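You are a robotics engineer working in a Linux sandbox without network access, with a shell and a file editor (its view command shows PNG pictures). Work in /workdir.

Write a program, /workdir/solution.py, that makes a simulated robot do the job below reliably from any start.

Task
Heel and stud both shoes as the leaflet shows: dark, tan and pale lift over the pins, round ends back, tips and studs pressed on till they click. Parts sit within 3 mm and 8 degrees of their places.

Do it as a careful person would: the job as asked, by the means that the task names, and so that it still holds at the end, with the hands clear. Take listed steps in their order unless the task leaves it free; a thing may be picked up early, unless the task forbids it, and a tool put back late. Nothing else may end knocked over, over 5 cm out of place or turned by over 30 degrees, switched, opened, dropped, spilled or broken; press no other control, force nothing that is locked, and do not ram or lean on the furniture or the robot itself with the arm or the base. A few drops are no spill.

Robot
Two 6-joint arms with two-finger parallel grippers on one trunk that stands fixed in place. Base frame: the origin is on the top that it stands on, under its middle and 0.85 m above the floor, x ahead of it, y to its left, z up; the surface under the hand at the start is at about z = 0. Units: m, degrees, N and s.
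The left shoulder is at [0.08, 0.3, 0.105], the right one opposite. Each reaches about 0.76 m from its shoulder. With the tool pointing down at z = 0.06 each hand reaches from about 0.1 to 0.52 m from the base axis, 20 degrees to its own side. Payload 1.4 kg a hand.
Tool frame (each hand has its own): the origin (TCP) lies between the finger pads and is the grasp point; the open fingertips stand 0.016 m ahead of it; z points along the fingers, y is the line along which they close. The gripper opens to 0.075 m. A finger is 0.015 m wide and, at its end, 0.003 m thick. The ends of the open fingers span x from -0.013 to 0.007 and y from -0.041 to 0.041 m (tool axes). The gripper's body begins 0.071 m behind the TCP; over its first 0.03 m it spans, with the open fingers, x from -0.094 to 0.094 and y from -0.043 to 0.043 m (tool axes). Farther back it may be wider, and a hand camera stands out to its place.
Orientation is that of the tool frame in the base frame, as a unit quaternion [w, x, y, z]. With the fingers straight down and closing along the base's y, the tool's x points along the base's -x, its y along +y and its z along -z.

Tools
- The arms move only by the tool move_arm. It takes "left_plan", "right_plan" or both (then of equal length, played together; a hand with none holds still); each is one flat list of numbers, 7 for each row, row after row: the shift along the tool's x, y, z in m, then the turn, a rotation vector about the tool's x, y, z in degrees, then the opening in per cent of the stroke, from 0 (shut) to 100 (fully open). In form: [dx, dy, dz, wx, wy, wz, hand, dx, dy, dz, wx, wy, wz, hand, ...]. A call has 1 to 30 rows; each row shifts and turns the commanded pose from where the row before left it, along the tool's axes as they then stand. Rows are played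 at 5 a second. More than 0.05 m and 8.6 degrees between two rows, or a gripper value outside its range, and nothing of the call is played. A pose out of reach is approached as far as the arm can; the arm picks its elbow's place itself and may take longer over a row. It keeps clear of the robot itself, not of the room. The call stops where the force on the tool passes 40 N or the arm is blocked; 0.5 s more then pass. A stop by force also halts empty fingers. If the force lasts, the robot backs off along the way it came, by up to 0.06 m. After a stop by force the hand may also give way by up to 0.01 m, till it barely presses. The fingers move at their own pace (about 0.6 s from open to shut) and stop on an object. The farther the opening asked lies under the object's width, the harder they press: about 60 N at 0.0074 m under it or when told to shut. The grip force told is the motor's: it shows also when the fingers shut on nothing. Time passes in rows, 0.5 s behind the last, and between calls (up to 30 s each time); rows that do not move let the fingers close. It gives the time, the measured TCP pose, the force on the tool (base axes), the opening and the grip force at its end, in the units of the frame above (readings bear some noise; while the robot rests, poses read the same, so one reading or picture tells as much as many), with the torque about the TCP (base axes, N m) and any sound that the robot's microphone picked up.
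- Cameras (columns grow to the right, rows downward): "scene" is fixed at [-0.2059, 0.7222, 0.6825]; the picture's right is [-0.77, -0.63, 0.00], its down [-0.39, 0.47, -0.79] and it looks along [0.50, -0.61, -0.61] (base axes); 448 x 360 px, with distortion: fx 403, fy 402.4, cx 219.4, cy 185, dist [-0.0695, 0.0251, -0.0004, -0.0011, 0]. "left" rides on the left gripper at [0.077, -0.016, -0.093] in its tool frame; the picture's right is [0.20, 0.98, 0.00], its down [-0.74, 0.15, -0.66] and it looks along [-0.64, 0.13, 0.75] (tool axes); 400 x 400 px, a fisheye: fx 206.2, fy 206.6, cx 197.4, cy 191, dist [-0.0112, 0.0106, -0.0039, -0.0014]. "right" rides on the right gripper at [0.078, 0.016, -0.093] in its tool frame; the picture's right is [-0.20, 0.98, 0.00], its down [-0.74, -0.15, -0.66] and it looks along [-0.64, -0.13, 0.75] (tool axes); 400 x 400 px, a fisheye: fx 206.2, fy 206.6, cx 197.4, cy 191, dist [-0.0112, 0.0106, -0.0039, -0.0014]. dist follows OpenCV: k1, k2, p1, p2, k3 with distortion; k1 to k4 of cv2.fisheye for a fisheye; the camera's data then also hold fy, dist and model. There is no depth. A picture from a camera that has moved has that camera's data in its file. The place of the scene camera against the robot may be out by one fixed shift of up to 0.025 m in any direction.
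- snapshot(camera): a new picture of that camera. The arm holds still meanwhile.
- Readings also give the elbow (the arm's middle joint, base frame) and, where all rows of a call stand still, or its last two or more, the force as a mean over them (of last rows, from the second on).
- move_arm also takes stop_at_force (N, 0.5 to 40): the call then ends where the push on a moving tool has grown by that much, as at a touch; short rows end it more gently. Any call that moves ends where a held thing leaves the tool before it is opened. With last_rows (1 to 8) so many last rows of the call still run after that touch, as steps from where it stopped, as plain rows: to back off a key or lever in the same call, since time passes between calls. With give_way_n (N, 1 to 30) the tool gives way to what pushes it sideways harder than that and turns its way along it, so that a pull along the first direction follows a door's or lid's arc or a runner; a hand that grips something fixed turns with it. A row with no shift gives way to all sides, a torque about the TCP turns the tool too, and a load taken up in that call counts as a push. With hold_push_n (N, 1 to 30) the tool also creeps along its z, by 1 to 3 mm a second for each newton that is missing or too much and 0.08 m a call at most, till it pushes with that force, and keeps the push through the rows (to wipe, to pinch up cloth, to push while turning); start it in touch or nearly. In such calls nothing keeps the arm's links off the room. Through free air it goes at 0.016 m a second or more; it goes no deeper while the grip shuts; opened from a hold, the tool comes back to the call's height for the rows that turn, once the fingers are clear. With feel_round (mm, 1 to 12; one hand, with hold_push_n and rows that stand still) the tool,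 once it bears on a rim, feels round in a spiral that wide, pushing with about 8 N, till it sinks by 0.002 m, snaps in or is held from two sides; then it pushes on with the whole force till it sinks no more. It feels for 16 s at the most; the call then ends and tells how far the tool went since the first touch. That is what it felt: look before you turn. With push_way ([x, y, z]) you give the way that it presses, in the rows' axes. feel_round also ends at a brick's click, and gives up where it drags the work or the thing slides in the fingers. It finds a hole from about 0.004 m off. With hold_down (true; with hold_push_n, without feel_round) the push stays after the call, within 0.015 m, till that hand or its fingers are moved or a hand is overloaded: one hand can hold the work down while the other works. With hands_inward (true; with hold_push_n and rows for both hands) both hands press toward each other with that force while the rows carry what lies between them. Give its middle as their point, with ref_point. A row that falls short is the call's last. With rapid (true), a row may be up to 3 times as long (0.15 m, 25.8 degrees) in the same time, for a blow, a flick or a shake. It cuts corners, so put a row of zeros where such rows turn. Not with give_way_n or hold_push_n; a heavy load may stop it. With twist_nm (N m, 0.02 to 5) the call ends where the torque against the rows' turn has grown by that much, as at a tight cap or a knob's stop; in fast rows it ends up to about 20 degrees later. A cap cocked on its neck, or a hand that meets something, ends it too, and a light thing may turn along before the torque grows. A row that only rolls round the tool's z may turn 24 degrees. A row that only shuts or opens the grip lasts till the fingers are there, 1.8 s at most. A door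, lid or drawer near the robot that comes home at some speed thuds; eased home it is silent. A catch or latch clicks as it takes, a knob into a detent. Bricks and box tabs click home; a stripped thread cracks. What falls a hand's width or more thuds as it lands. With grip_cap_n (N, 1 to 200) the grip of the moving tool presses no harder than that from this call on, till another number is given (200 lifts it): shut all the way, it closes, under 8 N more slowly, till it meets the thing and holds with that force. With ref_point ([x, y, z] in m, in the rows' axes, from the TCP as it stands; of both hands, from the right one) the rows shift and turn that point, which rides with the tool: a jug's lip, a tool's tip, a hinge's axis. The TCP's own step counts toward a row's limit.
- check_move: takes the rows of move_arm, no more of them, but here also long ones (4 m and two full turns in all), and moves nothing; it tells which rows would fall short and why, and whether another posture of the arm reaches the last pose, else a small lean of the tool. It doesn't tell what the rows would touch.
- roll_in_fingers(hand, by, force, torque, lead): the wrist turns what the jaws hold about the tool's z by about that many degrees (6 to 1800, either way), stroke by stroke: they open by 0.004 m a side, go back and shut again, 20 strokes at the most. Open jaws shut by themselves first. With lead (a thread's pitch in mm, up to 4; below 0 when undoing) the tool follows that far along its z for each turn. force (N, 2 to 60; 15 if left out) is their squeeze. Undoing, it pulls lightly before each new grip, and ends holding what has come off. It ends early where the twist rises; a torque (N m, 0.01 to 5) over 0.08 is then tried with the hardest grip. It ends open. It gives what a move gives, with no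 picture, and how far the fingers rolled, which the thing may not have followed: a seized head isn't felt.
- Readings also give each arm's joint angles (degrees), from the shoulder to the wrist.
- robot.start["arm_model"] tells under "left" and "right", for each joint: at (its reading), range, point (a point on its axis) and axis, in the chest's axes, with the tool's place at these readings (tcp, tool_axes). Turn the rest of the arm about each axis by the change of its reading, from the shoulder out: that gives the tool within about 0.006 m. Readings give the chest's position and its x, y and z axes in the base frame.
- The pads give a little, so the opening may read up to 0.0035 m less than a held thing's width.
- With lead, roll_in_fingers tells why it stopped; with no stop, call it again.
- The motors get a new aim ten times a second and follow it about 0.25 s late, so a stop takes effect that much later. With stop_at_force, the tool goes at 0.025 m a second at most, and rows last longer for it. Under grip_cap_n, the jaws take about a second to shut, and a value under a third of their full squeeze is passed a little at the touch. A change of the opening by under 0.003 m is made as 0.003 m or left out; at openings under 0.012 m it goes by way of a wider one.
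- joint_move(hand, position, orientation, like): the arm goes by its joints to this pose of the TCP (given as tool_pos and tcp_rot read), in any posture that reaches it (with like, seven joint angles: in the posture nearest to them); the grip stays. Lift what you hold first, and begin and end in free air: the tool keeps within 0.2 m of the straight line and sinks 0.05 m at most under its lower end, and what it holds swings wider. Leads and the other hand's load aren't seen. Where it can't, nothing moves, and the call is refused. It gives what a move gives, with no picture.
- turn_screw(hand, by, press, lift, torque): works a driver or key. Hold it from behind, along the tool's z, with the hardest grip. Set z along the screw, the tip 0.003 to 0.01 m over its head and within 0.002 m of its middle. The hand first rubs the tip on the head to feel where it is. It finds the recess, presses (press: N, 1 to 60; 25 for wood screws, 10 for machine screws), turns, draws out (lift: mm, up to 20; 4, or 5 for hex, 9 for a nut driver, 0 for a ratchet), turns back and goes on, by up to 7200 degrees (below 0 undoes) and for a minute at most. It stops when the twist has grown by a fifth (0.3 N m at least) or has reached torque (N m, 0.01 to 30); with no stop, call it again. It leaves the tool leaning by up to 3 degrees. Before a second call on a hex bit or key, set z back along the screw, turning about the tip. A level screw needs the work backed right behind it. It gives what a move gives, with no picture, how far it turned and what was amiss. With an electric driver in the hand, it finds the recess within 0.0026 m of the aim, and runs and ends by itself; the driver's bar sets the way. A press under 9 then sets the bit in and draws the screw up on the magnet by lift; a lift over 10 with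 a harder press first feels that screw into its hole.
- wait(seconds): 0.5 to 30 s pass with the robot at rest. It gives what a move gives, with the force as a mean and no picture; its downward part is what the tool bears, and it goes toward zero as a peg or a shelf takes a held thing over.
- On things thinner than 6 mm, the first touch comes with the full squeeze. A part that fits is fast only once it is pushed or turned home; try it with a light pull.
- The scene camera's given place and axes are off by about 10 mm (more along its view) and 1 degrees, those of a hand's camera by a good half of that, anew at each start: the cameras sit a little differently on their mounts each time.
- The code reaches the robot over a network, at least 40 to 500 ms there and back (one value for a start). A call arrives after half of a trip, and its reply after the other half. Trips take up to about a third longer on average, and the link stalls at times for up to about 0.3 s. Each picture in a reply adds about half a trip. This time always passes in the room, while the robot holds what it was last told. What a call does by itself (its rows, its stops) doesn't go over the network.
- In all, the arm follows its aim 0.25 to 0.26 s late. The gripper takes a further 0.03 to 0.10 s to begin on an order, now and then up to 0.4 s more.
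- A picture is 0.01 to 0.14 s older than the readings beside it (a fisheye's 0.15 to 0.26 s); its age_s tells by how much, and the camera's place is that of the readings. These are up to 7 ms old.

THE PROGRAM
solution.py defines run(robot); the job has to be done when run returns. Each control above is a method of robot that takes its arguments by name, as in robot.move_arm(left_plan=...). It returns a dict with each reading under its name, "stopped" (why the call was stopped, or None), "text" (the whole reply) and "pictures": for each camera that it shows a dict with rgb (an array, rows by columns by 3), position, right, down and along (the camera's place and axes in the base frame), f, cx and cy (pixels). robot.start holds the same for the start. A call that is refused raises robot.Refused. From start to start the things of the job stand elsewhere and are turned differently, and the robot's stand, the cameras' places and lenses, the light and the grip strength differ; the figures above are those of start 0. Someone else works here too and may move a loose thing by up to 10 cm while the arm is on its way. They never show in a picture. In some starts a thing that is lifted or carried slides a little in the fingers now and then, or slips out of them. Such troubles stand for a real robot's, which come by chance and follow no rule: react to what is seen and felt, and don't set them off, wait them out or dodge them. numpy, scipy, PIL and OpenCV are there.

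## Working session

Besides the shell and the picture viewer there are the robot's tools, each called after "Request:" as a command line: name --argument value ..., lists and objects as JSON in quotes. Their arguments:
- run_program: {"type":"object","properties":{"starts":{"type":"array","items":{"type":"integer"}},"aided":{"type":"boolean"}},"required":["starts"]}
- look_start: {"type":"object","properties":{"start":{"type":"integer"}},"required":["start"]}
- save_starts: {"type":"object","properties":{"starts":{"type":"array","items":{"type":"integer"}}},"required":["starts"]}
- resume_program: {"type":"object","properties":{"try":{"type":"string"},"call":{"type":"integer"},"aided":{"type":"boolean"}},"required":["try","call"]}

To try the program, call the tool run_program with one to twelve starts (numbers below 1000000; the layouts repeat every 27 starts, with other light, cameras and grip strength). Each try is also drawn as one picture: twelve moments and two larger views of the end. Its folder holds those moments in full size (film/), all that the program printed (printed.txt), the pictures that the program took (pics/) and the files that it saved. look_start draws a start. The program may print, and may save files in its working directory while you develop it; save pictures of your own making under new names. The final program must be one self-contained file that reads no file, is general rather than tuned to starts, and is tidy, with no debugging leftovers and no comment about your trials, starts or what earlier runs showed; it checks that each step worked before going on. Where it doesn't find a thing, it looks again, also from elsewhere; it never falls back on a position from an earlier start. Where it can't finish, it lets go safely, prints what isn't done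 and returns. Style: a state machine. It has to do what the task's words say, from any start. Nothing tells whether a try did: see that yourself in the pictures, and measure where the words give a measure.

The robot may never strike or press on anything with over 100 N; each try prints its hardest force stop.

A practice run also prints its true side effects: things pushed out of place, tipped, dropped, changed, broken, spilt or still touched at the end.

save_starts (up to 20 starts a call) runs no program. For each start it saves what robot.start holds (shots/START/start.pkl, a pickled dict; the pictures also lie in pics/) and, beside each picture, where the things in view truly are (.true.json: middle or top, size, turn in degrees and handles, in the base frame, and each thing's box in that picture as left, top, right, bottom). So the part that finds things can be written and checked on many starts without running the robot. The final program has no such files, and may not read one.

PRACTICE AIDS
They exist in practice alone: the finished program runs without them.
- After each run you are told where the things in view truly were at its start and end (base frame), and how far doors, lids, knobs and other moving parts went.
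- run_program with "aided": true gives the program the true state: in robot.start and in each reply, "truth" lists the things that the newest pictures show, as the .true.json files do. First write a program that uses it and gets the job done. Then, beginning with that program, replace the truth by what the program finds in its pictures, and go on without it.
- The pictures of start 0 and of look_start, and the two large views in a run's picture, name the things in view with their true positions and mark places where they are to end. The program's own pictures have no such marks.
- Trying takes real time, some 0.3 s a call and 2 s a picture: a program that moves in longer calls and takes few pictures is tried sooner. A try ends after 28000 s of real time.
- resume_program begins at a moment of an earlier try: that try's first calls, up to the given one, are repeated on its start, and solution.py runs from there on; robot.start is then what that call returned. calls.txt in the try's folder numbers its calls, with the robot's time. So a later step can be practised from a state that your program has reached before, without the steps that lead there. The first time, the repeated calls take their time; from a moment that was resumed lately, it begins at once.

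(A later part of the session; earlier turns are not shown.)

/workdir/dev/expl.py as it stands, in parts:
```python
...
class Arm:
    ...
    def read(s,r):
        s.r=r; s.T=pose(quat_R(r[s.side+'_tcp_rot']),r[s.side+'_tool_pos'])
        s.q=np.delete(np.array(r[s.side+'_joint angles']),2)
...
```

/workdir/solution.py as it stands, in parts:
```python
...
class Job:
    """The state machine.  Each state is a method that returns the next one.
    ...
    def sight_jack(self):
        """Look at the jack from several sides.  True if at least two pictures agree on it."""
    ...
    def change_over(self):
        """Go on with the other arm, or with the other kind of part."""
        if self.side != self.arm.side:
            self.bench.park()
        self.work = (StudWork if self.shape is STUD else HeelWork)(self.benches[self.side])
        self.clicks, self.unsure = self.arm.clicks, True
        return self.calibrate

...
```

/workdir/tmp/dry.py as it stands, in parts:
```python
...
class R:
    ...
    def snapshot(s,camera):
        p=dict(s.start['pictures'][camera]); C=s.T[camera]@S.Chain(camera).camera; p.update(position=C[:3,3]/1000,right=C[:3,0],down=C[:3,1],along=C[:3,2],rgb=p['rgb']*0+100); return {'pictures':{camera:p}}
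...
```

View /workdir/runs/044_start2010/film.png

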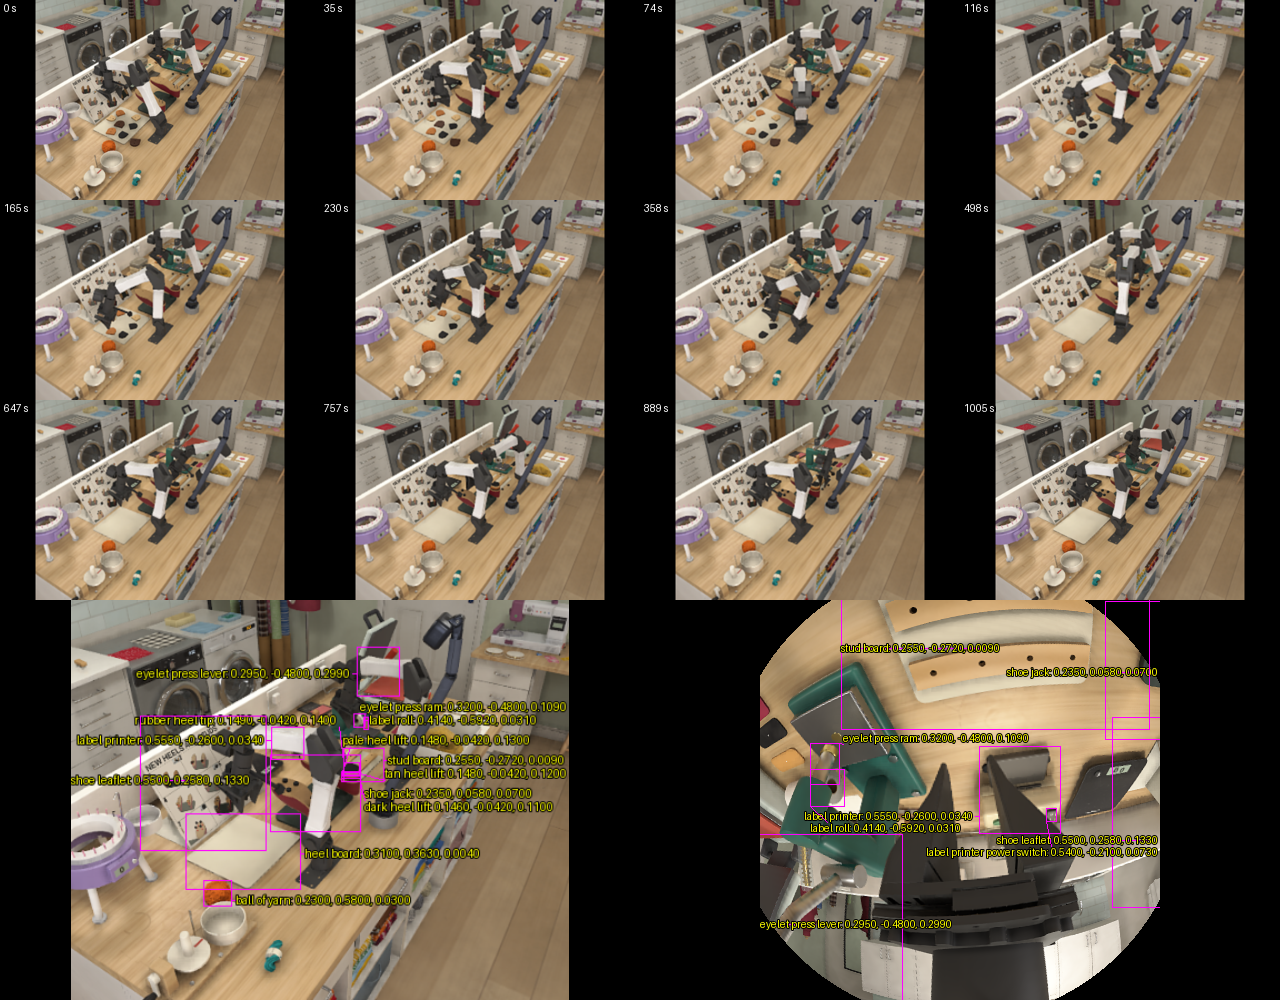

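```bash
cd /workdir && for d in runs/044_*; do echo $d $(tail -1 $d/calls.txt | cut -c1-150); done; echo; grep -c -i -E "thud" runs/044_*/calls.txt; head -5 runs/044_start2010/calls.txt | cut -c1-300; cat score.py; cat src/h_arm.py
```

```text
runs/044_start2001 736 1081.0 s joint_move
runs/044_start2002 1165 1676.8 s joint_move
runs/044_start2003 747 981.7 s joint_move
runs/044_start2004 981 1539.8 s joint_move
runs/044_start2005 717 986.6 s joint_move
runs/044_start2006 759 944.2 s joint_move
runs/044_start2007 839 1253.7 s joint_move
runs/044_start2008 878 1174.8 s joint_move
runs/044_start2009 853 1362.3 s joint_move
runs/044_start2010 721 1005.3 s joint_move

runs/044_start2001/calls.txt:0
runs/044_start2002/calls.txt:0
runs/044_start2003/calls.txt:0
runs/044_start2004/calls.txt:0
runs/044_start2005/calls.txt:0
runs/044_start2006/calls.txt:0
runs/044_start2007/calls.txt:0
runs/044_start2008/calls.txt:0
runs/044_start2009/calls.txt:0
runs/044_start2010/calls.txt:0
1 0.4 s snapshot
2 2.1 s check_move
3 6.3 s move_arm
4 7.3 s joint_move
5 7.6 s snapshot
"""Strict score of aided runs from the last truth seen of each place, plus sounds."""
import pickle,sys,glob,collections,numpy as np
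sounds=collections.Counter(); stops=collections.Counter()
for d in sorted(sum((glob.glob(f'/workdir/runs/{a}*') for a in sys.argv[1:]),[])):
    try: L=pickle.load(open(d+'/log.pkl','rb'))
    except Exception as e: print(d,'no log'); continue
    j=[x for x in L[0][2].get('truth') or [] if 'jack' in x['name']]
    heard=[(n,r['heard']) for n,(a,k,r) in enumerate(L) if isinstance(r,dict) and r.get('heard')]
    for n,h in heard: sounds[repr(h)]+=1
    for a,k,r in L:
        if isinstance(r,dict) and r.get('stopped'): stops[r['stopped']]+=1
    net=sum(str(h).count('snap')-str(h).count('pop') for n,h in heard)
    if not j: print(d[-14:],'net clicks',net); continue
    j=j[0]; c=np.array(j['centre'])*1000; a=np.radians(j['yaw']+90); R=np.array([[np.cos(a),-np.sin(a)],[np.sin(a),np.cos(a)]])
    places={}
    for s in (1,-1):
        for x,y in ((67,18),(25,21)):
            for t in (1,-1): places['stud',s,x,t]=(np.r_[c[:2]+R@[x,s*99.85+t*y],137],'sole stud')
        for nm,x,z in (('dark',-87.6,110),('tan',-86.7,120),('pale',-85.7,130),('tip',-84.7,140)):
            places[nm,s]=(np.r_[c[:2]+R@[x,s*99.85],z],nm)
    last={}
    for a_,k,r in L:
        if isinstance(r,dict) and r.get('truth'):
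            for key,(p,nm) in places.items():
                for x in r['truth']:
                    if nm in x['name'] and np.linalg.norm(np.array(x['centre'])*1000-p)<9: last[key]=(np.array(x['centre'])*1000-p,x.get('tilt'),x['yaw'])
    bad=[(k,np.round(v[0],1).tolist(),v[1]) for k,v in last.items() if abs(v[0][2])>0.5 or np.linalg.norm(v[0][:2])>2.6 or (v[1] or 0)>3]
    miss=[k for k in places if k not in last]
    print(d.split('/')[-1],'net',net,'OK' if not bad and not miss else ('missing %d'%len(miss),bad[:3]))
print(sounds); print(stops)


# ---------------------------------------------------------------------------- moving an arm

class Stopped(Exception):
    """A move ended before its last row."""

    @property
    def struck(self):
        return 'force' in str(self) or 'blocked' in str(self)

    @property
    def short(self):
        return str(self) == 'fell short'


class Arm:
    """One arm with its camera.  The joints are soft, so aims lead the wanted readings by their friction."""
    LAG, LAG_PER_LOAD = np.array([[0.22, 0.19, 0.15, 0.36, 0.26, 0.27], [0, 0.08, 0.1, 0.26, 1.2, 0]])
    GIVE = 1 / np.array([64, 64, 64, 8, 8, 8]) / RAD
    ROW_SHIFT, ROW_TURN = 45.0, 8.2

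    def __init__(self, robot, side):
        self.robot, self.side = robot, side
        self.chain = Chain(side)
        self.belief = Belief(self.chain)
        self.friction = np.ones(6)
        self.q, self.way = None, np.zeros(6)
        self.grip, self.clicks = Hand.STROKE, 0
        self.read(robot.start)
        told = (inv(self.chain.fk(self.q)) @ View(robot.start['pictures'][side]).read)[:3, 3]
        if length(told - self.chain.camera[:3, 3]) > 2.5:
            self.chain.camera[:3, 3] = told
        self.aim, self.trail = self.q.copy(), [self.q.copy()]

    @property
    def tool(self):
        return self.belief.tool(self.q, self.way)

    @property
    def camera(self):
        return self.tool @ self.belief.mount()

    def read(self, reply):
        w, x, y, z = reply[self.side + '_tcp_rot']
        place = np.asarray(reply[self.side + '_tool_pos']) * 1000
        self.update(self.chain.ik(pose(Rotation.from_quat([x, y, z, w]).as_matrix(), place), True))
        self.opening = reply[self.side + '_opening'] * 1000
        heard = str(reply.get('heard'))
        self.clicks += heard.count('snap') - heard.count('pop')
        self.clock, self.leaning = reply['clock'], 'leant on' in str(reply.get('text'))

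    def update(self, q):
        if self.q is not None:
            travel = np.where(np.abs(q - self.q) > 0.1, q - self.q, 0)
            self.way = np.clip(self.way + travel / 0.17, -1, 1)
            self.belief.wander(travel)
        self.q = q

    def look(self):
        """Take a picture, and another if the arm had not yet come to rest."""
        for _ in range(3):
            view, before = View(self.robot.snapshot(camera=self.side)['pictures'][self.side]), self.q
            self.update(self.chain.ik(view.read @ inv(self.chain.camera), True))
            if np.abs(self.q - before).max() < 0.6:
                break
        view.pose = self.camera
        for finger in Hand.fingers(self.opening):
            view.free &= ~view.cover(apply(inv(self.belief.mount()), finger), 2)
        return view

    def plan(self, aims):
        poses = [self.chain.fk(q) for q in aims]
        steps = [inv(before) @ after for before, after in zip(poses, poses[1:])]
        return [float(value) for step in steps
                for value in (*step[:3, 3] / 1000, *rotvec(step[:3, :3]), 100 * self.grip / Hand.STROKE)]

    def play(self, aims, grip=None, **options):
        """Command these joint angles, one a row, and an opening in mm."""
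        self.grip = self.grip if grip is None else float(np.clip(grip, 0, Hand.STROKE))
        aims = self.ramp([self.aim, *aims], self.ROW_SHIFT + 4, self.ROW_TURN + 0.3)
        for first in range(0, len(aims), 30):
            rows = [self.aim, *aims[first:first + 30]]
            reply = self.robot.move_arm(**{self.side + '_plan': self.plan(rows)}, **options)
            self.read(reply)
            short = 'out of reach' in reply['text']
            done = np.argmin(length(np.array(rows) - self.q)) if reply['stopped'] or short else len(rows)
            self.aim = self.q.copy() if reply['stopped'] or short else rows[-1]
            self.trail = self.trail[-90:] + rows[1:done]
            if short and not reply['stopped']:
                self.anchor()
            if reply['stopped'] or short and len(rows) > 2:
                raise Stopped(reply['stopped'] or 'fell short')

    def retreat(self, far):
        """Go back along the way that the arm came, till the tool is this far from here."""
        here, back = self.chain.fk(self.q)[:3, 3], [self.aim]
        while self.trail and length(self.chain.fk(back[-1])[:3, 3] - here) < far:
            back.append(self.trail.pop())
        trail = list(self.trail)
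        try:
            self.play(back)
        finally:
            self.trail = trail

    def ramp(self, corners, shift=ROW_SHIFT, turn=ROW_TURN):
        """Joint angles that lead through the corners in steps no longer than given, without the first."""
        rows = []
        for a, b in zip(corners, corners[1:]):
            count = 1
            while True:
                poses = [self.chain.fk(q) for q in np.linspace(a, b, count + 1)]
                steps = np.array([difference(T, S) for S, T in zip(poses, poses[1:])])
                excess = max(length(steps[:, :3]).max() / shift, length(steps[:, 3:]).max() / turn)
                if excess <= 1:
                    break
                count = max(count + 1, int(count * excess))
            rows += list(np.linspace(a, b, count + 1)[1:])
        return rows

    def usual_lag(self, q):
        return self.LAG + self.LAG_PER_LOAD * np.abs(self.chain.weight(q))

    def leading(self, path):
        """The aims that make the readings follow a path of joint angles, and the way that each joint turns last."""
        last, way, lead, aims = self.q, self.way, self.aim - self.q, []
        least, spare = self.friction * self.usual_lag(path[-1]), 0.6 * (np.abs(path[-1] - self.q).max() < 2.5)
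        lag = np.clip(lead, [-least - spare, least], [-least, least + spare])
        for q in path:
            turning = np.abs(q - last) > 0.12
            way = np.where(turning, np.sign(q - last), way)
            last = np.where(turning, q, last)
            lead = np.where(turning, np.where(way > 0, lag[1], lag[0]), lead)
            aims.append(last + lead - self.belief.x[Belief.PLAY] * way * (last != self.q))
        return aims, way

    def follow(self, path, grip=None):
        """Go along a path of joint angles, come to rest at its end, and learn the joints' friction from that."""
        start, (aims, way) = self.q, self.leading(path)
        self.play(aims + aims[-1:], grip)
        seen = np.clip(way * (self.aim - self.q) / self.usual_lag(path[-1]), 0.2, 1.9)
        self.friction += 0.1 * (seen - self.friction) * ((path[-1] - start) * way > 1)
        self.way = way

    def line(self, T, pace, start=None):
        """Joint angles along the straight way to the true tool pose T."""
        start = self.tool if start is None else start
        d = difference(T, start)
        count = int(max(length(d[:3]) / pace, length(d[3:]) / 7)) + 1
        path = [self.belief.joints(moved(start, d * (k + 1) / count)) for k in range(count)]
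        return [np.clip(q, Chain.LOW + 2, Chain.HIGH - 2) for q in path if q is not None] or [self.q]

    def steer(self, T, pace=12.0, grip=None):
        self.follow(self.line(T, pace), grip)

    def anchor(self):
        """Tie the commanded pose, which drifts from call to call, to the aim again."""
        T, before = self.chain.fk(self.aim), self.q
        x, y, z, w = Rotation.from_matrix(T[:3, :3]).as_quat()
        with suppress(self.robot.Refused):
            self.read(self.robot.joint_move(hand=self.side, position=(T[:3, 3] / 1000).tolist(),
                                            orientation=[w, x, y, z]))
        if np.abs(self.q - before).max() > 0.6:
            self.read(self.robot.wait(seconds=0.5))

    def objection(self, aims):
        """What the robot says about playing these aims."""
        try:
            return self.robot.check_move(**{self.side + '_plan': self.plan([self.aim, *aims])})['text']
        except self.robot.Refused:
            return ''

    def passes(self, path):
        """Whether the robot would let the arm follow a path of joint angles."""
        aims, pace = self.leading(path)[0], (len(path) + 29) // 30
        return 'fall short' not in self.objection(aims[::-pace][::-1])

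    def allows(self, poses):
        """Whether the robot would let the tool pass through these true poses, once it is at the first."""
        path = [self.belief.joints(T) for T in poses]
        if any(q is None for q in path):
            return False
        text = self.objection([*np.linspace(self.aim, path[0], 4)[1:], *path[1:]])
        return not any(f'row {row}:' in text for row in range(3, 3 + len(poses)))

    def pushing(self, q, at, force):
        """The aim that makes the tool point `at` push with a force while the joints stand at q."""
        return q + self.GIVE * self.chain.torques(q, at, force)

    def rise(self, height, pace=15.0, grip=None):
        """Go up or down.  An arm that is nearly stretched draws in as it rises."""
        inward = unit((self.chain.base - self.tool[:3, 3]) * [1, 1, 0])
        for share in (0, 0.25, 0.5):
            T = shifted(self.tool, height * UP + share * max(height, 0) * inward)
            q = self.belief.joints(T)
            if q is not None and q[2] > 33:
                break
        self.steer(T, pace, grip)

    def wobble(self, at, down, around):
        """Bear down on the tool point `at` while a sideways force goes round, swelling and fading."""
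        forces = [around * min(1, (k + 1) / 4, (12 - k) / 4) * compass(72 * k) - down * UP for k in range(13)]
        self.play([self.pushing(self.q, at, force) for force in forces])

    def press(self, at, most):
        """Press on the tool point `at` ever harder till a click is heard, and ease off without pulling back."""
        q, clicks = self.q.copy(), self.clicks
        try:
            for force in np.linspace(most / 2, most, 3):
                self.play(self.ramp([self.aim, self.pushing(q, at, -force * UP)], 15, 4))
                if self.clicks > clicks:
                    break
        except Stopped:
            return
        self.play(self.ramp([self.aim, self.pushing(q, at, -7 * UP)], 25, 6))

    def fingers(self, opening, **options):
        self.play([self.aim], opening, **options)
```

```bash
cd /workdir && cat build.sh && cat > tmp/inspect_end.py <<'EOF'


class Spy:
    def __init__(self, robot):
        self.robot, self.seen, self.start, self.Refused = robot, {}, robot.start, robot.Refused
        self.note(robot.start)

    def note(self, r):
        for x in r.get('truth') or []:
            if any(k in x['name'] for k in ('heel lift', 'heel tip', 'sole stud', 'jack')):
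                self.seen[(x['name'], tuple(round(c * 1000) for c in x['centre']))] = x

    def __getattr__(self, name):
        def call(**kw):
            r = getattr(self.robot, name)(**kw)
            self.note(r)
            return r
        return call


def grade(seen):
    j = [x for x in seen.values() if 'jack' in x['name']][0]
    c = np.array(j['centre']) * 1000
    a = np.radians(j['yaw'] + 90)
    R = np.array([[np.cos(a), -np.sin(a)], [np.sin(a), np.cos(a)]])
    places = []
    for s in (1, -1):
        for x, y in ((66.6, 18), (24.6, 21)):
            for t in (1, -1):
                places.append((np.r_[c[:2] + R @ [x, s * 99.85 + t * y], 137], 'sole stud'))
        for nm, x, z in (('dark', -88.2, 110), ('tan', -87.3, 120), ('pale', -86.3, 130), ('tip', -85.3, 140)):
            places.append((np.r_[c[:2] + R @ [x, s * 99.85], z], nm))
    rows = []
    for p, nm in places:
        near = [x for x in seen.values() if nm in x['name'] and np.linalg.norm(np.array(x['centre']) * 1000 - p) < 9]
        if near:
            x = near[-1]
            d = np.array(x['centre']) * 1000 - p
            yaw = 0 if nm == 'sole stud' else (x['yaw'] - j['yaw'] + 180) % 360 - 180
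            rows.append((np.linalg.norm(d[:2]), abs(d[2]), abs(yaw), x.get('tilt') or 0))
    return np.array(rows)


def run(robot):
    spy = Spy(robot)
    job = Job(spy)
    if len(grade(spy.seen)) < 16:
        job.sight_jack()
    if len(grade(spy.seen)) < 16:
        job.side = 'right'
        job.change_over()
        job.sight_jack()
    rows = grade(spy.seen)
    print('CHECK parts at their places:', len(rows), 'worst xy, z, yaw, tilt:', np.round(rows.max(0), 1))
EOF
./build.sh tmp/inspect_end.py && tail -3 solution.py
```

```text
#!/bin/bash
# ./build.sh            -> clean solution.py ; ./build.sh dev/hook.py [more] -> practice build
cd /workdir; cat src/*.py "$@" > solution.py; python3 -m py_compile solution.py
        job.sight_jack()
    rows = grade(spy.seen)
    print('CHECK parts at their places:', len(rows), 'worst xy, z, yaw, tilt:', np.round(rows.max(0), 1))
```

Request:
resume_program --try "044_start2010" --call 721 --aided true

```text
start 2010: the program crashed; ended at 1005 s after 0 calls; force stops 0; side effects: none; picture: runs/045_start2010/film.png
truly, at the start (base frame, m): shoe jack middle [0.235, 0.058, 0.07], turned -90.0 degrees; dark heel lift middle [0.143, 0.456, 0.005], turned -156.0 degrees; tan heel lift middle [0.317, 0.456, 0.013], turned 20.0 degrees; pale heel lift middle [0.396, 0.363, 0.013], turned -90.0 degrees; dark heel lift middle [0.315, 0.377, 0.013], turned 10.0 degrees; tan heel lift middle [0.389, 0.288, 0.013], turned 61.0 degrees; pale heel lift middle [0.263, 0.269, 0.013], turned -14.0 degrees; rubber heel tip middle [0.238, 0.449, 0.013], turned 178.0 degrees; sole stud middle [0.249, -0.199, 0.016], turned 25.0 degrees; sole stud middle [0.347, -0.36, 0.008], turned -143.0 degrees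; rubber heel tip middle [0.231, 0.349, 0.013], turned -41.0 degrees; sole stud middle [0.29, -0.388, 0.008], turned 138.0 degrees; sole stud middle [0.227, -0.392, 0.008], turned -159.0 degrees; sole stud middle [0.271, -0.155, 0.008], turned 129.0 degrees; label printer print button middle [0.54, -0.305, 0.07], slid to -0.0 (shut 0.0, open 0.002); shoe leaflet middle [0.55, 0.258, 0.133], turned -90.0 degrees
truly, at the end (base frame, m): shoe jack middle [0.235, 0.058, 0.07], turned -90.0 degrees; dark heel lift middle [0.146, -0.042, 0.11], turned -90.0 degrees; tan heel lift middle [0.148, 0.158, 0.12], turned -89.0 degrees; pale heel lift middle [0.149, 0.158, 0.13], turned -90.0 degrees; dark heel lift middle [0.147, 0.158, 0.11], turned -89.0 degrees; tan heel lift middle [0.148, -0.042, 0.12], turned -90.0 degrees; pale heel lift middle [0.148, -0.042, 0.13], turned -90.0 degrees; rubber heel tip middle [0.149, -0.042, 0.14], turned -90.0 degrees; rubber heel tip middle [0.149, 0.158, 0.14], turned -90.0 degrees; heel board middle [0.31, 0.363, 0.004], turned -90.0 degrees; stud board middle [0.255, -0.272, 0.009], turned -90.0 degrees; eyelet press ram middle [0.32, -0.48, 0.109], slid to -0.0 (shut 0.0, open 0.022); eyelet press lever middle [0.295, -0.48, 0.299], turned to -0.0 degrees (shut 0.0, open 50.0); shoe leaflet middle [0.55, 0.258, 0.133], turned -90.0 degrees; label printer power switch middle [0.54, -0.21, 0.073], turned to -7.0 degrees (shut -7.0, open 7.0); ball of yarn middle [0.23, 0.58, 0.03], turned 90.0 degrees
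truly, parts that move: label printer print button slides from 0 (shut) to 2 (open) mm: -0 at the start, -0 to -0 on the way, -0 at the end; eyelet press ram slides from 0 (shut) to 22 (open) mm: -0 at the start, -0 to -0 on the way, -0 at the end; parcel scale tare button slides from 0 (shut) to 2 (open) mm: -0 at the start, -0 to -0 on the way, -0 at the end; eyelet press lever turns from 0 (shut) to 50 (open) degrees: -0 at the start, -0 to -0 on the way, -0 at the end; label printer power switch turns from -7 (shut) to 7 (open) degrees: -7 at the start, -7 to -7 on the way, -7 at the end
Traceback (most recent call last):
  File "solution.py", line 2604, in run
    job = Job(spy)
  File "solution.py", line 2134, in __init__
    self.benches = {side: Bench(Arm(robot, side), self.jack) for side in ('left', 'right')}
                                ~~~^^^^^^^^^^^^^
  File "solution.py", line 970, in __init__
    told = (inv(self.chain.fk(self.q)) @ View(robot.start['pictures'][side]).read)[:3, 3]
                                              ~~~~~~~~~~~~~~~~~~~~~~~^^^^^^
KeyError: 'left'
```

```bash
cd /workdir && python3 - <<'EOF'
p='tmp/inspect_end.py'
s=open(p).read()
s=s.replace("""    job = Job(spy)
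""","""    spy.start = dict(spy.wait(seconds=0.5))
    spy.start['pictures'] = {c: spy.snapshot(camera=c)['pictures'][c] for c in ('left', 'right', 'scene')}
    job = Job(spy)
""")
open(p,'w').write(s)
EOF
./build.sh tmp/inspect_end.py
```

```text
(no output)
```

Request:
resume_program --try "044_start2010" --call 721 --aided true

```text
start 2010: the program ran to its end; ended at 1025 s after 17 calls; force stops 0; side effects: none; picture: runs/046_start2010/film.png
truly, at the start (base frame, m): shoe jack middle [0.235, 0.058, 0.07], turned -90.0 degrees; dark heel lift middle [0.143, 0.456, 0.005], turned -156.0 degrees; tan heel lift middle [0.317, 0.456, 0.013], turned 20.0 degrees; pale heel lift middle [0.396, 0.363, 0.013], turned -90.0 degrees; dark heel lift middle [0.315, 0.377, 0.013], turned 10.0 degrees; tan heel lift middle [0.389, 0.288, 0.013], turned 61.0 degrees; pale heel lift middle [0.263, 0.269, 0.013], turned -14.0 degrees; rubber heel tip middle [0.238, 0.449, 0.013], turned 178.0 degrees; sole stud middle [0.249, -0.199, 0.016], turned 25.0 degrees; sole stud middle [0.347, -0.36, 0.008], turned -143.0 degrees; rubber heel tip middle [0.231, 0.349, 0.013], turned -41.0 degrees; sole stud middle [0.29, -0.388, 0.008], turned 138.0 degrees; sole stud middle [0.227, -0.392, 0.008], turned -159.0 degrees; sole stud middle [0.271, -0.155, 0.008], turned 129.0 degrees; label printer print button middle [0.54, -0.305, 0.07], slid to -0.0 (shut 0.0, open 0.002); shoe leaflet middle [0.55, 0.258, 0.133], turned -90.0 degrees
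truly, at the end (base frame, m): shoe jack middle [0.235, 0.058, 0.07], turned -90.0 degrees; dark heel lift middle [0.146, -0.042, 0.11], turned -90.0 degrees; tan heel lift middle [0.148, 0.158, 0.12], turned -89.0 degrees; pale heel lift middle [0.149, 0.158, 0.13], turned -90.0 degrees; dark heel lift middle [0.147, 0.158, 0.11], turned -89.0 degrees; tan heel lift middle [0.148, -0.042, 0.12], turned -90.0 degrees; pale heel lift middle [0.148, -0.042, 0.13], turned -90.0 degrees; rubber heel tip middle [0.149, -0.042, 0.14], turned -90.0 degrees; sole stud middle [0.259, 0.179, 0.137], turned 76.0 degrees; sole stud middle [0.301, -0.06, 0.137], turned 133.0 degrees; sole stud middle [0.259, -0.063, 0.137], turned -136.0 degrees; sole stud middle [0.301, 0.176, 0.137], turned -62.0 degrees; rubber heel tip middle [0.149, 0.158, 0.14], turned -90.0 degrees; sole stud middle [0.301, -0.024, 0.137], turned -105.0 degrees; sole stud middle [0.259, 0.137, 0.137], turned -38.0 degrees; sole stud middle [0.301, 0.14, 0.137], turned -60.0 degrees
truly, parts that move: label printer print button slides from 0 (shut) to 2 (open) mm: -0 at the start, -0 to -0 on the way, -0 at the end; eyelet press ram slides from 0 (shut) to 22 (open) mm: -0 at the start, -0 to -0 on the way, -0 at the end; eyelet press lever turns from 0 (shut) to 50 (open) degrees: -0 at the start, -0 to -0 on the way, -0 at the end; label printer power switch turns from -7 (shut) to 7 (open) degrees: -7 at the start, -7 to -7 on the way, -7 at the end; label printer lid turns from 0 (shut) to 100 (open) degrees: -0 at the start, -0 to -0 on the way, -0 at the end
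CHECK parts at their places: 16 worst xy, z, yaw, tilt: [0.8 0.  1.  0. ]
```

Request:
resume_program --try "044_start2005" --call 717 --aided true

```text
start 2005: the program ran to its end; ended at 1006 s after 17 calls; force stops 0; side effects: none; picture: runs/047_start2005/film.png
truly, at the start (base frame, m): shoe jack middle [0.235, 0.058, 0.07], turned -90.0 degrees; dark heel lift middle [0.186, 0.453, 0.013], turned 168.0 degrees; tan heel lift middle [0.247, 0.362, 0.013], turned 123.0 degrees; pale heel lift middle [0.399, 0.348, 0.013], turned 123.0 degrees; dark heel lift middle [0.309, 0.268, 0.013], turned -90.0 degrees; tan heel lift middle [0.394, 0.268, 0.013], turned -90.0 degrees; pale heel lift middle [0.228, 0.268, 0.013], turned -90.0 degrees; rubber heel tip middle [0.267, 0.458, 0.013], turned -90.0 degrees; sole stud middle [0.252, -0.297, 0.016], turned 167.0 degrees; sole stud middle [0.254, -0.248, 0.016], turned -172.0 degrees; sole stud middle [0.144, -0.215, 0.008], turned 83.0 degrees; rubber heel tip middle [0.368, 0.462, 0.013], turned 70.0 degrees; sole stud middle [0.325, -0.149, 0.008], turned 168.0 degrees; sole stud middle [0.249, -0.349, 0.016], turned -137.0 degrees; sole stud middle [0.126, -0.155, 0.008], turned -67.0 degrees; sole stud middle [0.364, -0.207, 0.008], turned 5.0 degrees
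truly, at the end (base frame, m): shoe jack middle [0.235, 0.058, 0.07], turned -90.0 degrees; dark heel lift middle [0.146, -0.042, 0.11], turned -90.0 degrees; tan heel lift middle [0.147, -0.042, 0.12], turned -90.0 degrees; pale heel lift middle [0.148, -0.042, 0.13], turned -90.0 degrees; dark heel lift middle [0.147, 0.158, 0.11], turned -90.0 degrees; tan heel lift middle [0.147, 0.158, 0.12], turned -90.0 degrees; pale heel lift middle [0.149, 0.157, 0.13], turned -90.0 degrees; rubber heel tip middle [0.149, -0.042, 0.14], turned -90.0 degrees; sole stud middle [0.301, -0.024, 0.137], turned 141.0 degrees; sole stud middle [0.259, 0.179, 0.137], turned -108.0 degrees; sole stud middle [0.301, 0.14, 0.137], turned -106.0 degrees; sole stud middle [0.301, -0.06, 0.137], turned 161.0 degrees; rubber heel tip middle [0.149, 0.158, 0.14], turned -90.0 degrees; sole stud middle [0.259, -0.063, 0.137], turned -105.0 degrees; sole stud middle [0.259, 0.137, 0.137], turned -89.0 degrees; sole stud middle [0.259, -0.021, 0.137], turned -31.0 degrees
truly, parts that move: eyelet press ram slides from 0 (shut) to 22 (open) mm: -0 at the start, -0 to -0 on the way, -0 at the end; eyelet press lever turns from 0 (shut) to 50 (open) degrees: -0 at the start, -0 to -0 on the way, -0 at the end; label printer power switch turns from -7 (shut) to 7 (open) degrees: -7 at the start, -7 to -7 on the way, -7 at the end
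CHECK parts at their places: 16 worst xy, z, yaw, tilt: [0.9 0.  0.  0. ]
```

Request:
resume_program --try "044_start2008" --call 878 --aided true

```text
start 2008: the program ran to its end; ended at 1177 s after 4 calls; force stops 0; side effects: none; picture: runs/048_start2008/film.png
truly, at the start (base frame, m): shoe jack middle [0.232, 0.044, 0.07], turned -89.0 degrees; dark heel lift middle [0.195, 0.372, 0.013], turned -58.0 degrees; tan heel lift middle [0.31, 0.363, 0.013], turned -90.0 degrees; pale heel lift middle [0.395, 0.363, 0.013], turned -90.0 degrees; dark heel lift middle [0.309, 0.268, 0.013], turned -90.0 degrees; tan heel lift middle [0.389, 0.29, 0.013], turned -176.0 degrees; pale heel lift middle [0.228, 0.268, 0.013], turned -90.0 degrees; rubber heel tip middle [0.193, 0.472, 0.013], turned 173.0 degrees; sole stud middle [0.172, -0.169, 0.008], turned -126.0 degrees; sole stud middle [0.265, -0.278, 0.016], turned -50.0 degrees; sole stud middle [0.328, -0.25, 0.016], turned 28.0 degrees; rubber heel tip middle [0.37, 0.473, 0.013], turned 55.0 degrees; sole stud middle [0.379, -0.387, 0.008], turned 31.0 degrees; sole stud middle [0.295, -0.138, 0.008], turned -95.0 degrees; sole stud middle [0.364, -0.175, 0.008], turned 102.0 degrees; sole stud middle [0.315, -0.409, 0.01], turned 180.0 degrees
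truly, at the end (base frame, m): shoe jack middle [0.231, 0.044, 0.07], turned -89.0 degrees; dark heel lift middle [0.145, -0.058, 0.11], turned -89.0 degrees; tan heel lift middle [0.141, 0.142, 0.12], turned -89.0 degrees; pale heel lift middle [0.147, -0.058, 0.13], turned -89.0 degrees; dark heel lift middle [0.14, 0.142, 0.11], turned -88.0 degrees; tan heel lift middle [0.146, -0.058, 0.12], turned -88.0 degrees; pale heel lift middle [0.143, 0.141, 0.13], turned -88.0 degrees; rubber heel tip middle [0.148, -0.058, 0.14], turned -89.0 degrees; sole stud middle [0.299, -0.037, 0.137], turned -177.0 degrees; sole stud middle [0.253, 0.165, 0.137], turned 24.0 degrees; sole stud middle [0.295, 0.163, 0.137], turned 73.0 degrees; rubber heel tip middle [0.144, 0.142, 0.14], turned -89.0 degrees; sole stud middle [0.254, 0.123, 0.137], turned 113.0 degrees; sole stud middle [0.296, 0.127, 0.137], turned 137.0 degrees; heel board middle [0.31, 0.363, 0.004], turned -90.0 degrees; stud board middle [0.255, -0.272, 0.009], turned -90.0 degrees
truly, parts that move: eyelet press ram slides from 0 (shut) to 22 (open) mm: -0 at the start, -0 to -0 on the way, -0 at the end
CHECK parts at their places: 16 worst xy, z, yaw, tilt: [1.3 0.  1.  0. ]
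```

Request:
resume_program --try "044_start2009" --call 853 --aided true

```text
start 2009: the program ran to its end; ended at 1386 s after 17 calls; force stops 0; side effects: none; picture: runs/049_start2009/film.png
truly, at the start (base frame, m): shoe jack middle [0.235, 0.058, 0.07], turned -90.0 degrees; dark heel lift middle [0.191, 0.349, 0.013], turned 23.0 degrees; tan heel lift middle [0.285, 0.349, 0.013], turned -68.0 degrees; pale heel lift middle [0.396, 0.363, 0.013], turned -90.0 degrees; dark heel lift middle [0.31, 0.268, 0.013], turned -90.0 degrees; tan heel lift middle [0.395, 0.268, 0.013], turned -90.0 degrees; pale heel lift middle [0.233, 0.255, 0.013], turned 15.0 degrees; rubber heel tip middle [0.267, 0.458, 0.013], turned -90.0 degrees; sole stud middle [0.243, -0.194, 0.015], turned 141.0 degrees; sole stud middle [0.262, -0.258, 0.016], turned 151.0 degrees; sole stud middle [0.358, -0.364, 0.008], turned -4.0 degrees; rubber heel tip middle [0.357, 0.458, 0.013], turned -90.0 degrees; sole stud middle [0.326, -0.32, 0.016], turned -7.0 degrees; sole stud middle [0.325, -0.15, 0.008], turned 3.0 degrees; sole stud middle [0.371, -0.318, 0.008], turned -123.0 degrees; sole stud middle [0.256, -0.358, 0.016], turned -25.0 degrees
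truly, at the end (base frame, m): shoe jack middle [0.235, 0.058, 0.07], turned -90.0 degrees; dark heel lift middle [0.146, -0.042, 0.11], turned -90.0 degrees; tan heel lift middle [0.147, 0.158, 0.12], turned -90.0 degrees; pale heel lift middle [0.148, 0.158, 0.13], turned -90.0 degrees; dark heel lift middle [0.147, 0.158, 0.11], turned -89.0 degrees; tan heel lift middle [0.147, -0.042, 0.12], turned -89.0 degrees; pale heel lift middle [0.148, -0.042, 0.13], turned -90.0 degrees; rubber heel tip middle [0.149, -0.042, 0.14], turned -90.0 degrees; sole stud middle [0.259, -0.063, 0.137], turned -120.0 degrees; sole stud middle [0.301, -0.06, 0.137], turned -173.0 degrees; sole stud middle [0.259, -0.021, 0.137], turned -148.0 degrees; sole stud middle [0.259, 0.137, 0.137], turned 80.0 degrees; rubber heel tip middle [0.149, 0.158, 0.14], turned -90.0 degrees; sole stud middle [0.301, 0.176, 0.137], turned 62.0 degrees; sole stud middle [0.301, 0.14, 0.137], turned 34.0 degrees; sole stud middle [0.259, 0.179, 0.137], turned -49.0 degrees
truly, parts that move: eyelet press ram slides from 0 (shut) to 22 (open) mm: -0 at the start, -0 to -0 on the way, -0 at the end; eyelet press lever turns from 0 (shut) to 50 (open) degrees: -0 at the start, -0 to -0 on the way, -0 at the end; label printer print button slides from 0 (shut) to 2 (open) mm: -0 at the start, -0 to -0 on the way, -0 at the end; label printer power switch turns from -7 (shut) to 7 (open) degrees: -7 at the start, -7 to -7 on the way, -7 at the end
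CHECK parts at their places: 16 worst xy, z, yaw, tilt: [0.8 0.  1.  0. ]
```

Request:
resume_program --try "044_start2001" --call 736 --aided true

```text
start 2001: the program ran to its end; ended at 1084 s after 4 calls; force stops 0; side effects: none; picture: runs/050_start2001/film.png
truly, at the start (base frame, m): shoe jack middle [0.235, 0.058, 0.07], turned -90.0 degrees; dark heel lift middle [0.15, 0.358, 0.009], turned -165.0 degrees; tan heel lift middle [0.308, 0.369, 0.013], turned -92.0 degrees; pale heel lift middle [0.389, 0.383, 0.013], turned -64.0 degrees; dark heel lift middle [0.303, 0.274, 0.013], turned -92.0 degrees; tan heel lift middle [0.388, 0.271, 0.013], turned -92.0 degrees; pale heel lift middle [0.227, 0.258, 0.013], turned 103.0 degrees; sole stud middle [0.221, -0.153, 0.008], turned -109.0 degrees; sole stud middle [0.157, -0.198, 0.008], turned 151.0 degrees; sole stud middle [0.26, -0.191, 0.016], turned -154.0 degrees; sole stud middle [0.22, -0.133, 0.008], turned 87.0 degrees; rubber heel tip middle [0.307, 0.466, 0.013], turned 60.0 degrees; sole stud middle [0.372, -0.153, 0.008], turned -114.0 degrees; sole stud middle [0.342, -0.328, 0.008], turned -68.0 degrees; sole stud middle [0.25, -0.353, 0.016], turned 111.0 degrees; sole stud middle [0.35, -0.244, 0.008], turned 30.0 degrees
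truly, at the end (base frame, m): shoe jack middle [0.235, 0.058, 0.07], turned -90.0 degrees; dark heel lift middle [0.146, -0.042, 0.11], turned -90.0 degrees; tan heel lift middle [0.147, -0.042, 0.12], turned -89.0 degrees; pale heel lift middle [0.148, 0.158, 0.13], turned -90.0 degrees; dark heel lift middle [0.146, 0.158, 0.11], turned -90.0 degrees; tan heel lift middle [0.147, 0.158, 0.12], turned -89.0 degrees; pale heel lift middle [0.148, -0.042, 0.13], turned -90.0 degrees; rubber heel tip middle [0.149, -0.042, 0.14], turned -89.0 degrees; sole stud middle [0.259, -0.064, 0.137], turned -172.0 degrees; sole stud middle [0.301, -0.06, 0.137], turned 179.0 degrees; sole stud middle [0.259, 0.179, 0.137], turned -118.0 degrees; sole stud middle [0.301, -0.024, 0.137], turned 80.0 degrees; rubber heel tip middle [0.149, 0.158, 0.14], turned -90.0 degrees; sole stud middle [0.301, 0.176, 0.137], turned -81.0 degrees; sole stud middle [0.301, 0.14, 0.137], turned -2.0 degrees; sole stud middle [0.259, -0.021, 0.137], turned -167.0 degrees
CHECK parts at their places: 16 worst xy, z, yaw, tilt: [1.3 0.  1.  0. ]
```

Request:
resume_program --try "044_start2002" --call 1165 --aided true

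```text
start 2002: the program ran to its end; ended at 1680 s after 4 calls; force stops 0; side effects: none; picture: runs/051_start2002/film.png
truly, at the start (base frame, m): shoe jack middle [0.231, 0.053, 0.07], turned -91.0 degrees; dark heel lift middle [0.175, 0.343, 0.011], turned 165.0 degrees; tan heel lift middle [0.311, 0.363, 0.013], turned -90.0 degrees; pale heel lift middle [0.402, 0.34, 0.013], turned -5.0 degrees; dark heel lift middle [0.31, 0.268, 0.013], turned -90.0 degrees; tan heel lift middle [0.394, 0.268, 0.013], turned -90.0 degrees; pale heel lift middle [0.228, 0.268, 0.013], turned -90.0 degrees; rubber heel tip middle [0.19, 0.462, 0.013], turned 92.0 degrees; sole stud middle [0.183, -0.293, 0.016], turned 20.0 degrees; sole stud middle [0.358, -0.199, 0.008], turned -30.0 degrees; rubber heel tip middle [0.357, 0.458, 0.013], turned -90.0 degrees; sole stud middle [0.277, -0.152, 0.009], turned -177.0 degrees; sole stud middle [0.169, -0.157, 0.008], turned -168.0 degrees; sole stud middle [0.313, -0.252, 0.015], turned -12.0 degrees; sole stud middle [0.257, -0.303, 0.017], turned -94.0 degrees; label printer print button middle [0.54, -0.305, 0.07], slid to -0.0 (shut 0.0, open 0.002)
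truly, at the end (base frame, m): shoe jack middle [0.231, 0.052, 0.07], turned -91.0 degrees; pale heel lift middle [0.146, 0.154, 0.13], turned -90.0 degrees; dark heel lift middle [0.144, 0.154, 0.11], turned -91.0 degrees; tan heel lift middle [0.145, 0.154, 0.12], turned -90.0 degrees; rubber heel tip middle [0.147, 0.154, 0.14], turned -91.0 degrees; sole stud middle [0.296, -0.031, 0.137], turned -124.0 degrees; sole stud middle [0.295, -0.067, 0.137], turned -148.0 degrees; sole stud middle [0.299, 0.133, 0.137], turned 115.0 degrees; sole stud middle [0.299, 0.169, 0.137], turned 13.0 degrees; rubber heel tip middle [0.143, -0.046, 0.14], turned -91.0 degrees; sole stud middle [0.254, -0.027, 0.137], turned 97.0 degrees; sole stud middle [0.257, 0.131, 0.137], turned 152.0 degrees; sole stud middle [0.253, -0.069, 0.137], turned 58.0 degrees; sole stud middle [0.257, 0.173, 0.137], turned -127.0 degrees; stud board middle [0.254, -0.272, 0.009], turned -90.0 degrees; heel board middle [0.31, 0.363, 0.004], turned -90.0 degrees
truly, parts that move: label printer print button slides from 0 (shut) to 2 (open) mm: -0 at the start, -0 to -0 on the way, -0 at the end; eyelet press ram slides from 0 (shut) to 22 (open) mm: -0 at the start, -0 to -0 on the way, -0 at the end
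CHECK parts at their places: 16 worst xy, z, yaw, tilt: [1.7 0.  1.  0. ]
```

Request:
resume_program --try "044_start2003" --call 747 --aided true

```text
start 2003: the program ran to its end; ended at 984 s after 4 calls; force stops 0; side effects: none; picture: runs/052_start2003/film.png
truly, at the start (base frame, m): shoe jack middle [0.235, 0.058, 0.07], turned -90.0 degrees; tan heel lift middle [0.269, 0.388, 0.013], turned -16.0 degrees; pale heel lift middle [0.409, 0.362, 0.013], turned 1.0 degrees; dark heel lift middle [0.31, 0.268, 0.013], turned -90.0 degrees; tan heel lift middle [0.395, 0.268, 0.013], turned -90.0 degrees; pale heel lift middle [0.228, 0.268, 0.013], turned -90.0 degrees; rubber heel tip middle [0.267, 0.458, 0.013], turned -90.0 degrees; sole stud middle [0.164, -0.19, 0.008], turned 3.0 degrees; sole stud middle [0.264, -0.225, 0.016], turned 127.0 degrees; sole stud middle [0.299, -0.136, 0.008], turned 158.0 degrees; rubber heel tip middle [0.357, 0.458, 0.013], turned -90.0 degrees; sole stud middle [0.381, -0.251, 0.008], turned -112.0 degrees; sole stud middle [0.215, -0.132, 0.008], turned -10.0 degrees; sole stud middle [0.322, -0.324, 0.017], turned 86.0 degrees; sole stud middle [0.352, -0.173, 0.008], turned -89.0 degrees; shoe leaflet middle [0.55, 0.258, 0.133], turned -90.0 degrees
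truly, at the end (base frame, m): shoe jack middle [0.235, 0.058, 0.07], turned -90.0 degrees; dark heel lift middle [0.147, -0.042, 0.11], turned -90.0 degrees; tan heel lift middle [0.148, 0.158, 0.12], turned -88.0 degrees; pale heel lift middle [0.148, 0.158, 0.13], turned -89.0 degrees; dark heel lift middle [0.146, 0.158, 0.11], turned -88.0 degrees; tan heel lift middle [0.148, -0.042, 0.12], turned -89.0 degrees; pale heel lift middle [0.149, -0.042, 0.13], turned -90.0 degrees; rubber heel tip middle [0.149, -0.042, 0.14], turned -89.0 degrees; sole stud middle [0.301, -0.06, 0.137], turned 52.0 degrees; sole stud middle [0.301, 0.176, 0.137], turned 171.0 degrees; sole stud middle [0.259, -0.021, 0.137], turned 25.0 degrees; sole stud middle [0.259, -0.063, 0.137], turned 32.0 degrees; rubber heel tip middle [0.149, 0.158, 0.14], turned -89.0 degrees; sole stud middle [0.259, 0.179, 0.137], turned -52.0 degrees; sole stud middle [0.301, 0.14, 0.137], turned -3.0 degrees; sole stud middle [0.259, 0.137, 0.137], turned 128.0 degrees
truly, parts that move: label printer print button slides from 0 (shut) to 2 (open) mm: -0 at the start, -0 to -0 on the way, -0 at the end
CHECK parts at their places: 16 worst xy, z, yaw, tilt: [0.8 0.  2.  0. ]
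```

Request:
resume_program --try "044_start2004" --call 981 --aided true

```text
start 2004: the program ran to its end; ended at 1543 s after 4 calls; force stops 0; side effects: none; picture: runs/053_start2004/film.png
truly, at the start (base frame, m): shoe jack middle [0.279, 0.045, 0.07], turned -92.0 degrees; dark heel lift middle [0.239, 0.28, 0.013], turned -144.0 degrees; tan heel lift middle [0.36, 0.363, 0.013], turned -90.0 degrees; pale heel lift middle [0.445, 0.363, 0.013], turned -90.0 degrees; dark heel lift middle [0.359, 0.268, 0.013], turned -90.0 degrees; tan heel lift middle [0.444, 0.268, 0.013], turned -90.0 degrees; pale heel lift middle [0.235, 0.471, 0.013], turned 140.0 degrees; rubber heel tip middle [0.317, 0.458, 0.013], turned -90.0 degrees; sole stud middle [0.27, -0.247, 0.02], turned -90.0 degrees; sole stud middle [0.301, -0.278, 0.016], turned 89.0 degrees; sole stud middle [0.408, -0.373, 0.008], turned 126.0 degrees; rubber heel tip middle [0.415, 0.453, 0.013], turned 4.0 degrees; sole stud middle [0.315, -0.41, 0.008], turned 153.0 degrees; sole stud middle [0.396, -0.322, 0.008], turned 62.0 degrees; sole stud middle [0.357, -0.405, 0.008], turned 21.0 degrees; sole stud middle [0.376, -0.154, 0.008], turned -42.0 degrees
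truly, at the end (base frame, m): shoe jack middle [0.279, 0.045, 0.07], turned -92.0 degrees; dark heel lift middle [0.186, -0.052, 0.11], turned -92.0 degrees; tan heel lift middle [0.187, -0.052, 0.12], turned -92.0 degrees; pale heel lift middle [0.188, -0.051, 0.13], turned -92.0 degrees; dark heel lift middle [0.194, 0.148, 0.11], turned -93.0 degrees; tan heel lift middle [0.196, 0.148, 0.12], turned -92.0 degrees; pale heel lift middle [0.196, 0.148, 0.13], turned -92.0 degrees; rubber heel tip middle [0.189, -0.052, 0.14], turned -92.0 degrees; sole stud middle [0.342, -0.04, 0.137], turned 178.0 degrees; sole stud middle [0.308, 0.165, 0.137], turned -35.0 degrees; sole stud middle [0.35, 0.16, 0.137], turned 142.0 degrees; sole stud middle [0.34, -0.076, 0.137], turned -8.0 degrees; rubber heel tip middle [0.197, 0.148, 0.14], turned -92.0 degrees; sole stud middle [0.298, -0.077, 0.137], turned -1.0 degrees; sole stud middle [0.348, 0.124, 0.137], turned 124.0 degrees; sole stud middle [0.3, -0.035, 0.137], turned 163.0 degrees
CHECK parts at their places: 16 worst xy, z, yaw, tilt: [1.7 0.  1.  0. ]
```

Request:
resume_program --try "044_start2006" --call 759 --aided true

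```text
start 2006: the program ran to its end; ended at 946 s after 4 calls; force stops 0; side effects: none; picture: runs/054_start2006/film.png
truly, at the start (base frame, m): shoe jack middle [0.235, 0.058, 0.07], turned -90.0 degrees; dark heel lift middle [0.197, 0.349, 0.013], turned 73.0 degrees; tan heel lift middle [0.31, 0.363, 0.013], turned -90.0 degrees; pale heel lift middle [0.395, 0.363, 0.013], turned -90.0 degrees; dark heel lift middle [0.309, 0.268, 0.013], turned -90.0 degrees; tan heel lift middle [0.394, 0.268, 0.013], turned -90.0 degrees; pale heel lift middle [0.228, 0.268, 0.013], turned -90.0 degrees; rubber heel tip middle [0.197, 0.476, 0.013], turned 145.0 degrees; sole stud middle [0.257, -0.214, 0.016], turned 52.0 degrees; sole stud middle [0.253, -0.298, 0.017], turned -92.0 degrees; sole stud middle [0.318, -0.391, 0.008], turned -121.0 degrees; rubber heel tip middle [0.357, 0.458, 0.013], turned -90.0 degrees; sole stud middle [0.373, -0.398, 0.008], turned -19.0 degrees; sole stud middle [0.132, -0.236, 0.008], turned -165.0 degrees; sole stud middle [0.343, -0.193, 0.008], turned -113.0 degrees; sole stud middle [0.233, -0.131, 0.008], turned -121.0 degrees
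truly, at the end (base frame, m): shoe jack middle [0.235, 0.058, 0.07], turned -90.0 degrees; dark heel lift middle [0.146, 0.158, 0.11], turned -90.0 degrees; tan heel lift middle [0.147, -0.042, 0.12], turned -89.0 degrees; pale heel lift middle [0.148, 0.158, 0.13], turned -89.0 degrees; dark heel lift middle [0.147, -0.042, 0.11], turned -90.0 degrees; tan heel lift middle [0.147, 0.158, 0.12], turned -90.0 degrees; pale heel lift middle [0.148, -0.042, 0.13], turned -90.0 degrees; rubber heel tip middle [0.149, 0.158, 0.14], turned -90.0 degrees; sole stud middle [0.301, 0.14, 0.137], turned 96.0 degrees; sole stud middle [0.301, -0.024, 0.137], turned -15.0 degrees; sole stud middle [0.259, -0.063, 0.137], turned 148.0 degrees; sole stud middle [0.301, 0.176, 0.137], turned -40.0 degrees; rubber heel tip middle [0.149, -0.042, 0.14], turned -89.0 degrees; sole stud middle [0.259, 0.137, 0.137], turned 125.0 degrees; sole stud middle [0.301, -0.06, 0.137], turned 72.0 degrees; sole stud middle [0.259, 0.179, 0.137], turned -62.0 degrees
CHECK parts at their places: 16 worst xy, z, yaw, tilt: [0.8 0.  1.  0. ]
```

Request:
resume_program --try "044_start2007" --call 839 --aided true

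```text
start 2007: the program ran to its end; ended at 1299 s after 33 calls; force stops 0; side effects: none; picture: runs/055_start2007/film.png
truly, at the start (base frame, m): shoe jack middle [0.228, 0.058, 0.07], turned -90.0 degrees; dark heel lift middle [0.181, 0.397, 0.012], turned -141.0 degrees; tan heel lift middle [0.306, 0.353, 0.013], turned -136.0 degrees; pale heel lift middle [0.396, 0.363, 0.013], turned -90.0 degrees; dark heel lift middle [0.31, 0.268, 0.013], turned -90.0 degrees; tan heel lift middle [0.394, 0.268, 0.013], turned -90.0 degrees; pale heel lift middle [0.228, 0.268, 0.013], turned -90.0 degrees; rubber heel tip middle [0.267, 0.458, 0.013], turned -90.0 degrees; sole stud middle [0.164, -0.172, 0.008], turned -97.0 degrees; sole stud middle [0.164, -0.212, 0.008], turned -162.0 degrees; sole stud middle [0.151, -0.278, 0.008], turned 9.0 degrees; sole stud middle [0.133, -0.259, 0.008], turned 119.0 degrees; rubber heel tip middle [0.367, 0.443, 0.013], turned 44.0 degrees; sole stud middle [0.344, -0.212, 0.009], turned 87.0 degrees; sole stud middle [0.317, -0.15, 0.008], turned -52.0 degrees; sole stud middle [0.357, -0.38, 0.008], turned -71.0 degrees
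truly, at the end (base frame, m): shoe jack middle [0.228, 0.058, 0.07], turned -90.0 degrees; dark heel lift middle [0.139, -0.042, 0.11], turned -90.0 degrees; tan heel lift middle [0.139, -0.042, 0.12], turned -90.0 degrees; pale heel lift middle [0.142, 0.158, 0.13], turned -90.0 degrees; dark heel lift middle [0.139, 0.158, 0.11], turned -89.0 degrees; tan heel lift middle [0.141, 0.158, 0.12], turned -90.0 degrees; pale heel lift middle [0.14, -0.042, 0.13], turned -90.0 degrees; rubber heel tip middle [0.141, -0.042, 0.14], turned -90.0 degrees; sole stud middle [0.293, -0.025, 0.137], turned -52.0 degrees; sole stud middle [0.251, -0.022, 0.137], turned -114.0 degrees; sole stud middle [0.373, -0.203, 0.007], turned 126.0 degrees; sole stud middle [0.293, -0.061, 0.137], turned 21.0 degrees; rubber heel tip middle [0.143, 0.158, 0.14], turned -91.0 degrees; sole stud middle [0.252, 0.136, 0.137], turned -122.0 degrees; sole stud middle [0.295, 0.175, 0.137], turned -18.0 degrees; sole stud middle [0.294, 0.139, 0.137], turned 9.0 degrees
CHECK parts at their places: 15 worst xy, z, yaw, tilt: [2. 0. 1. 0.]
```

```bash
cd /workdir && ./build.sh && md5sum solution.py tmp/solution_clean_044.py
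```

```text
a53534ecb6a7f890d97baf3e805d8e53  solution.py
a53534ecb6a7f890d97baf3e805d8e53  tmp/solution_clean_044.py
```

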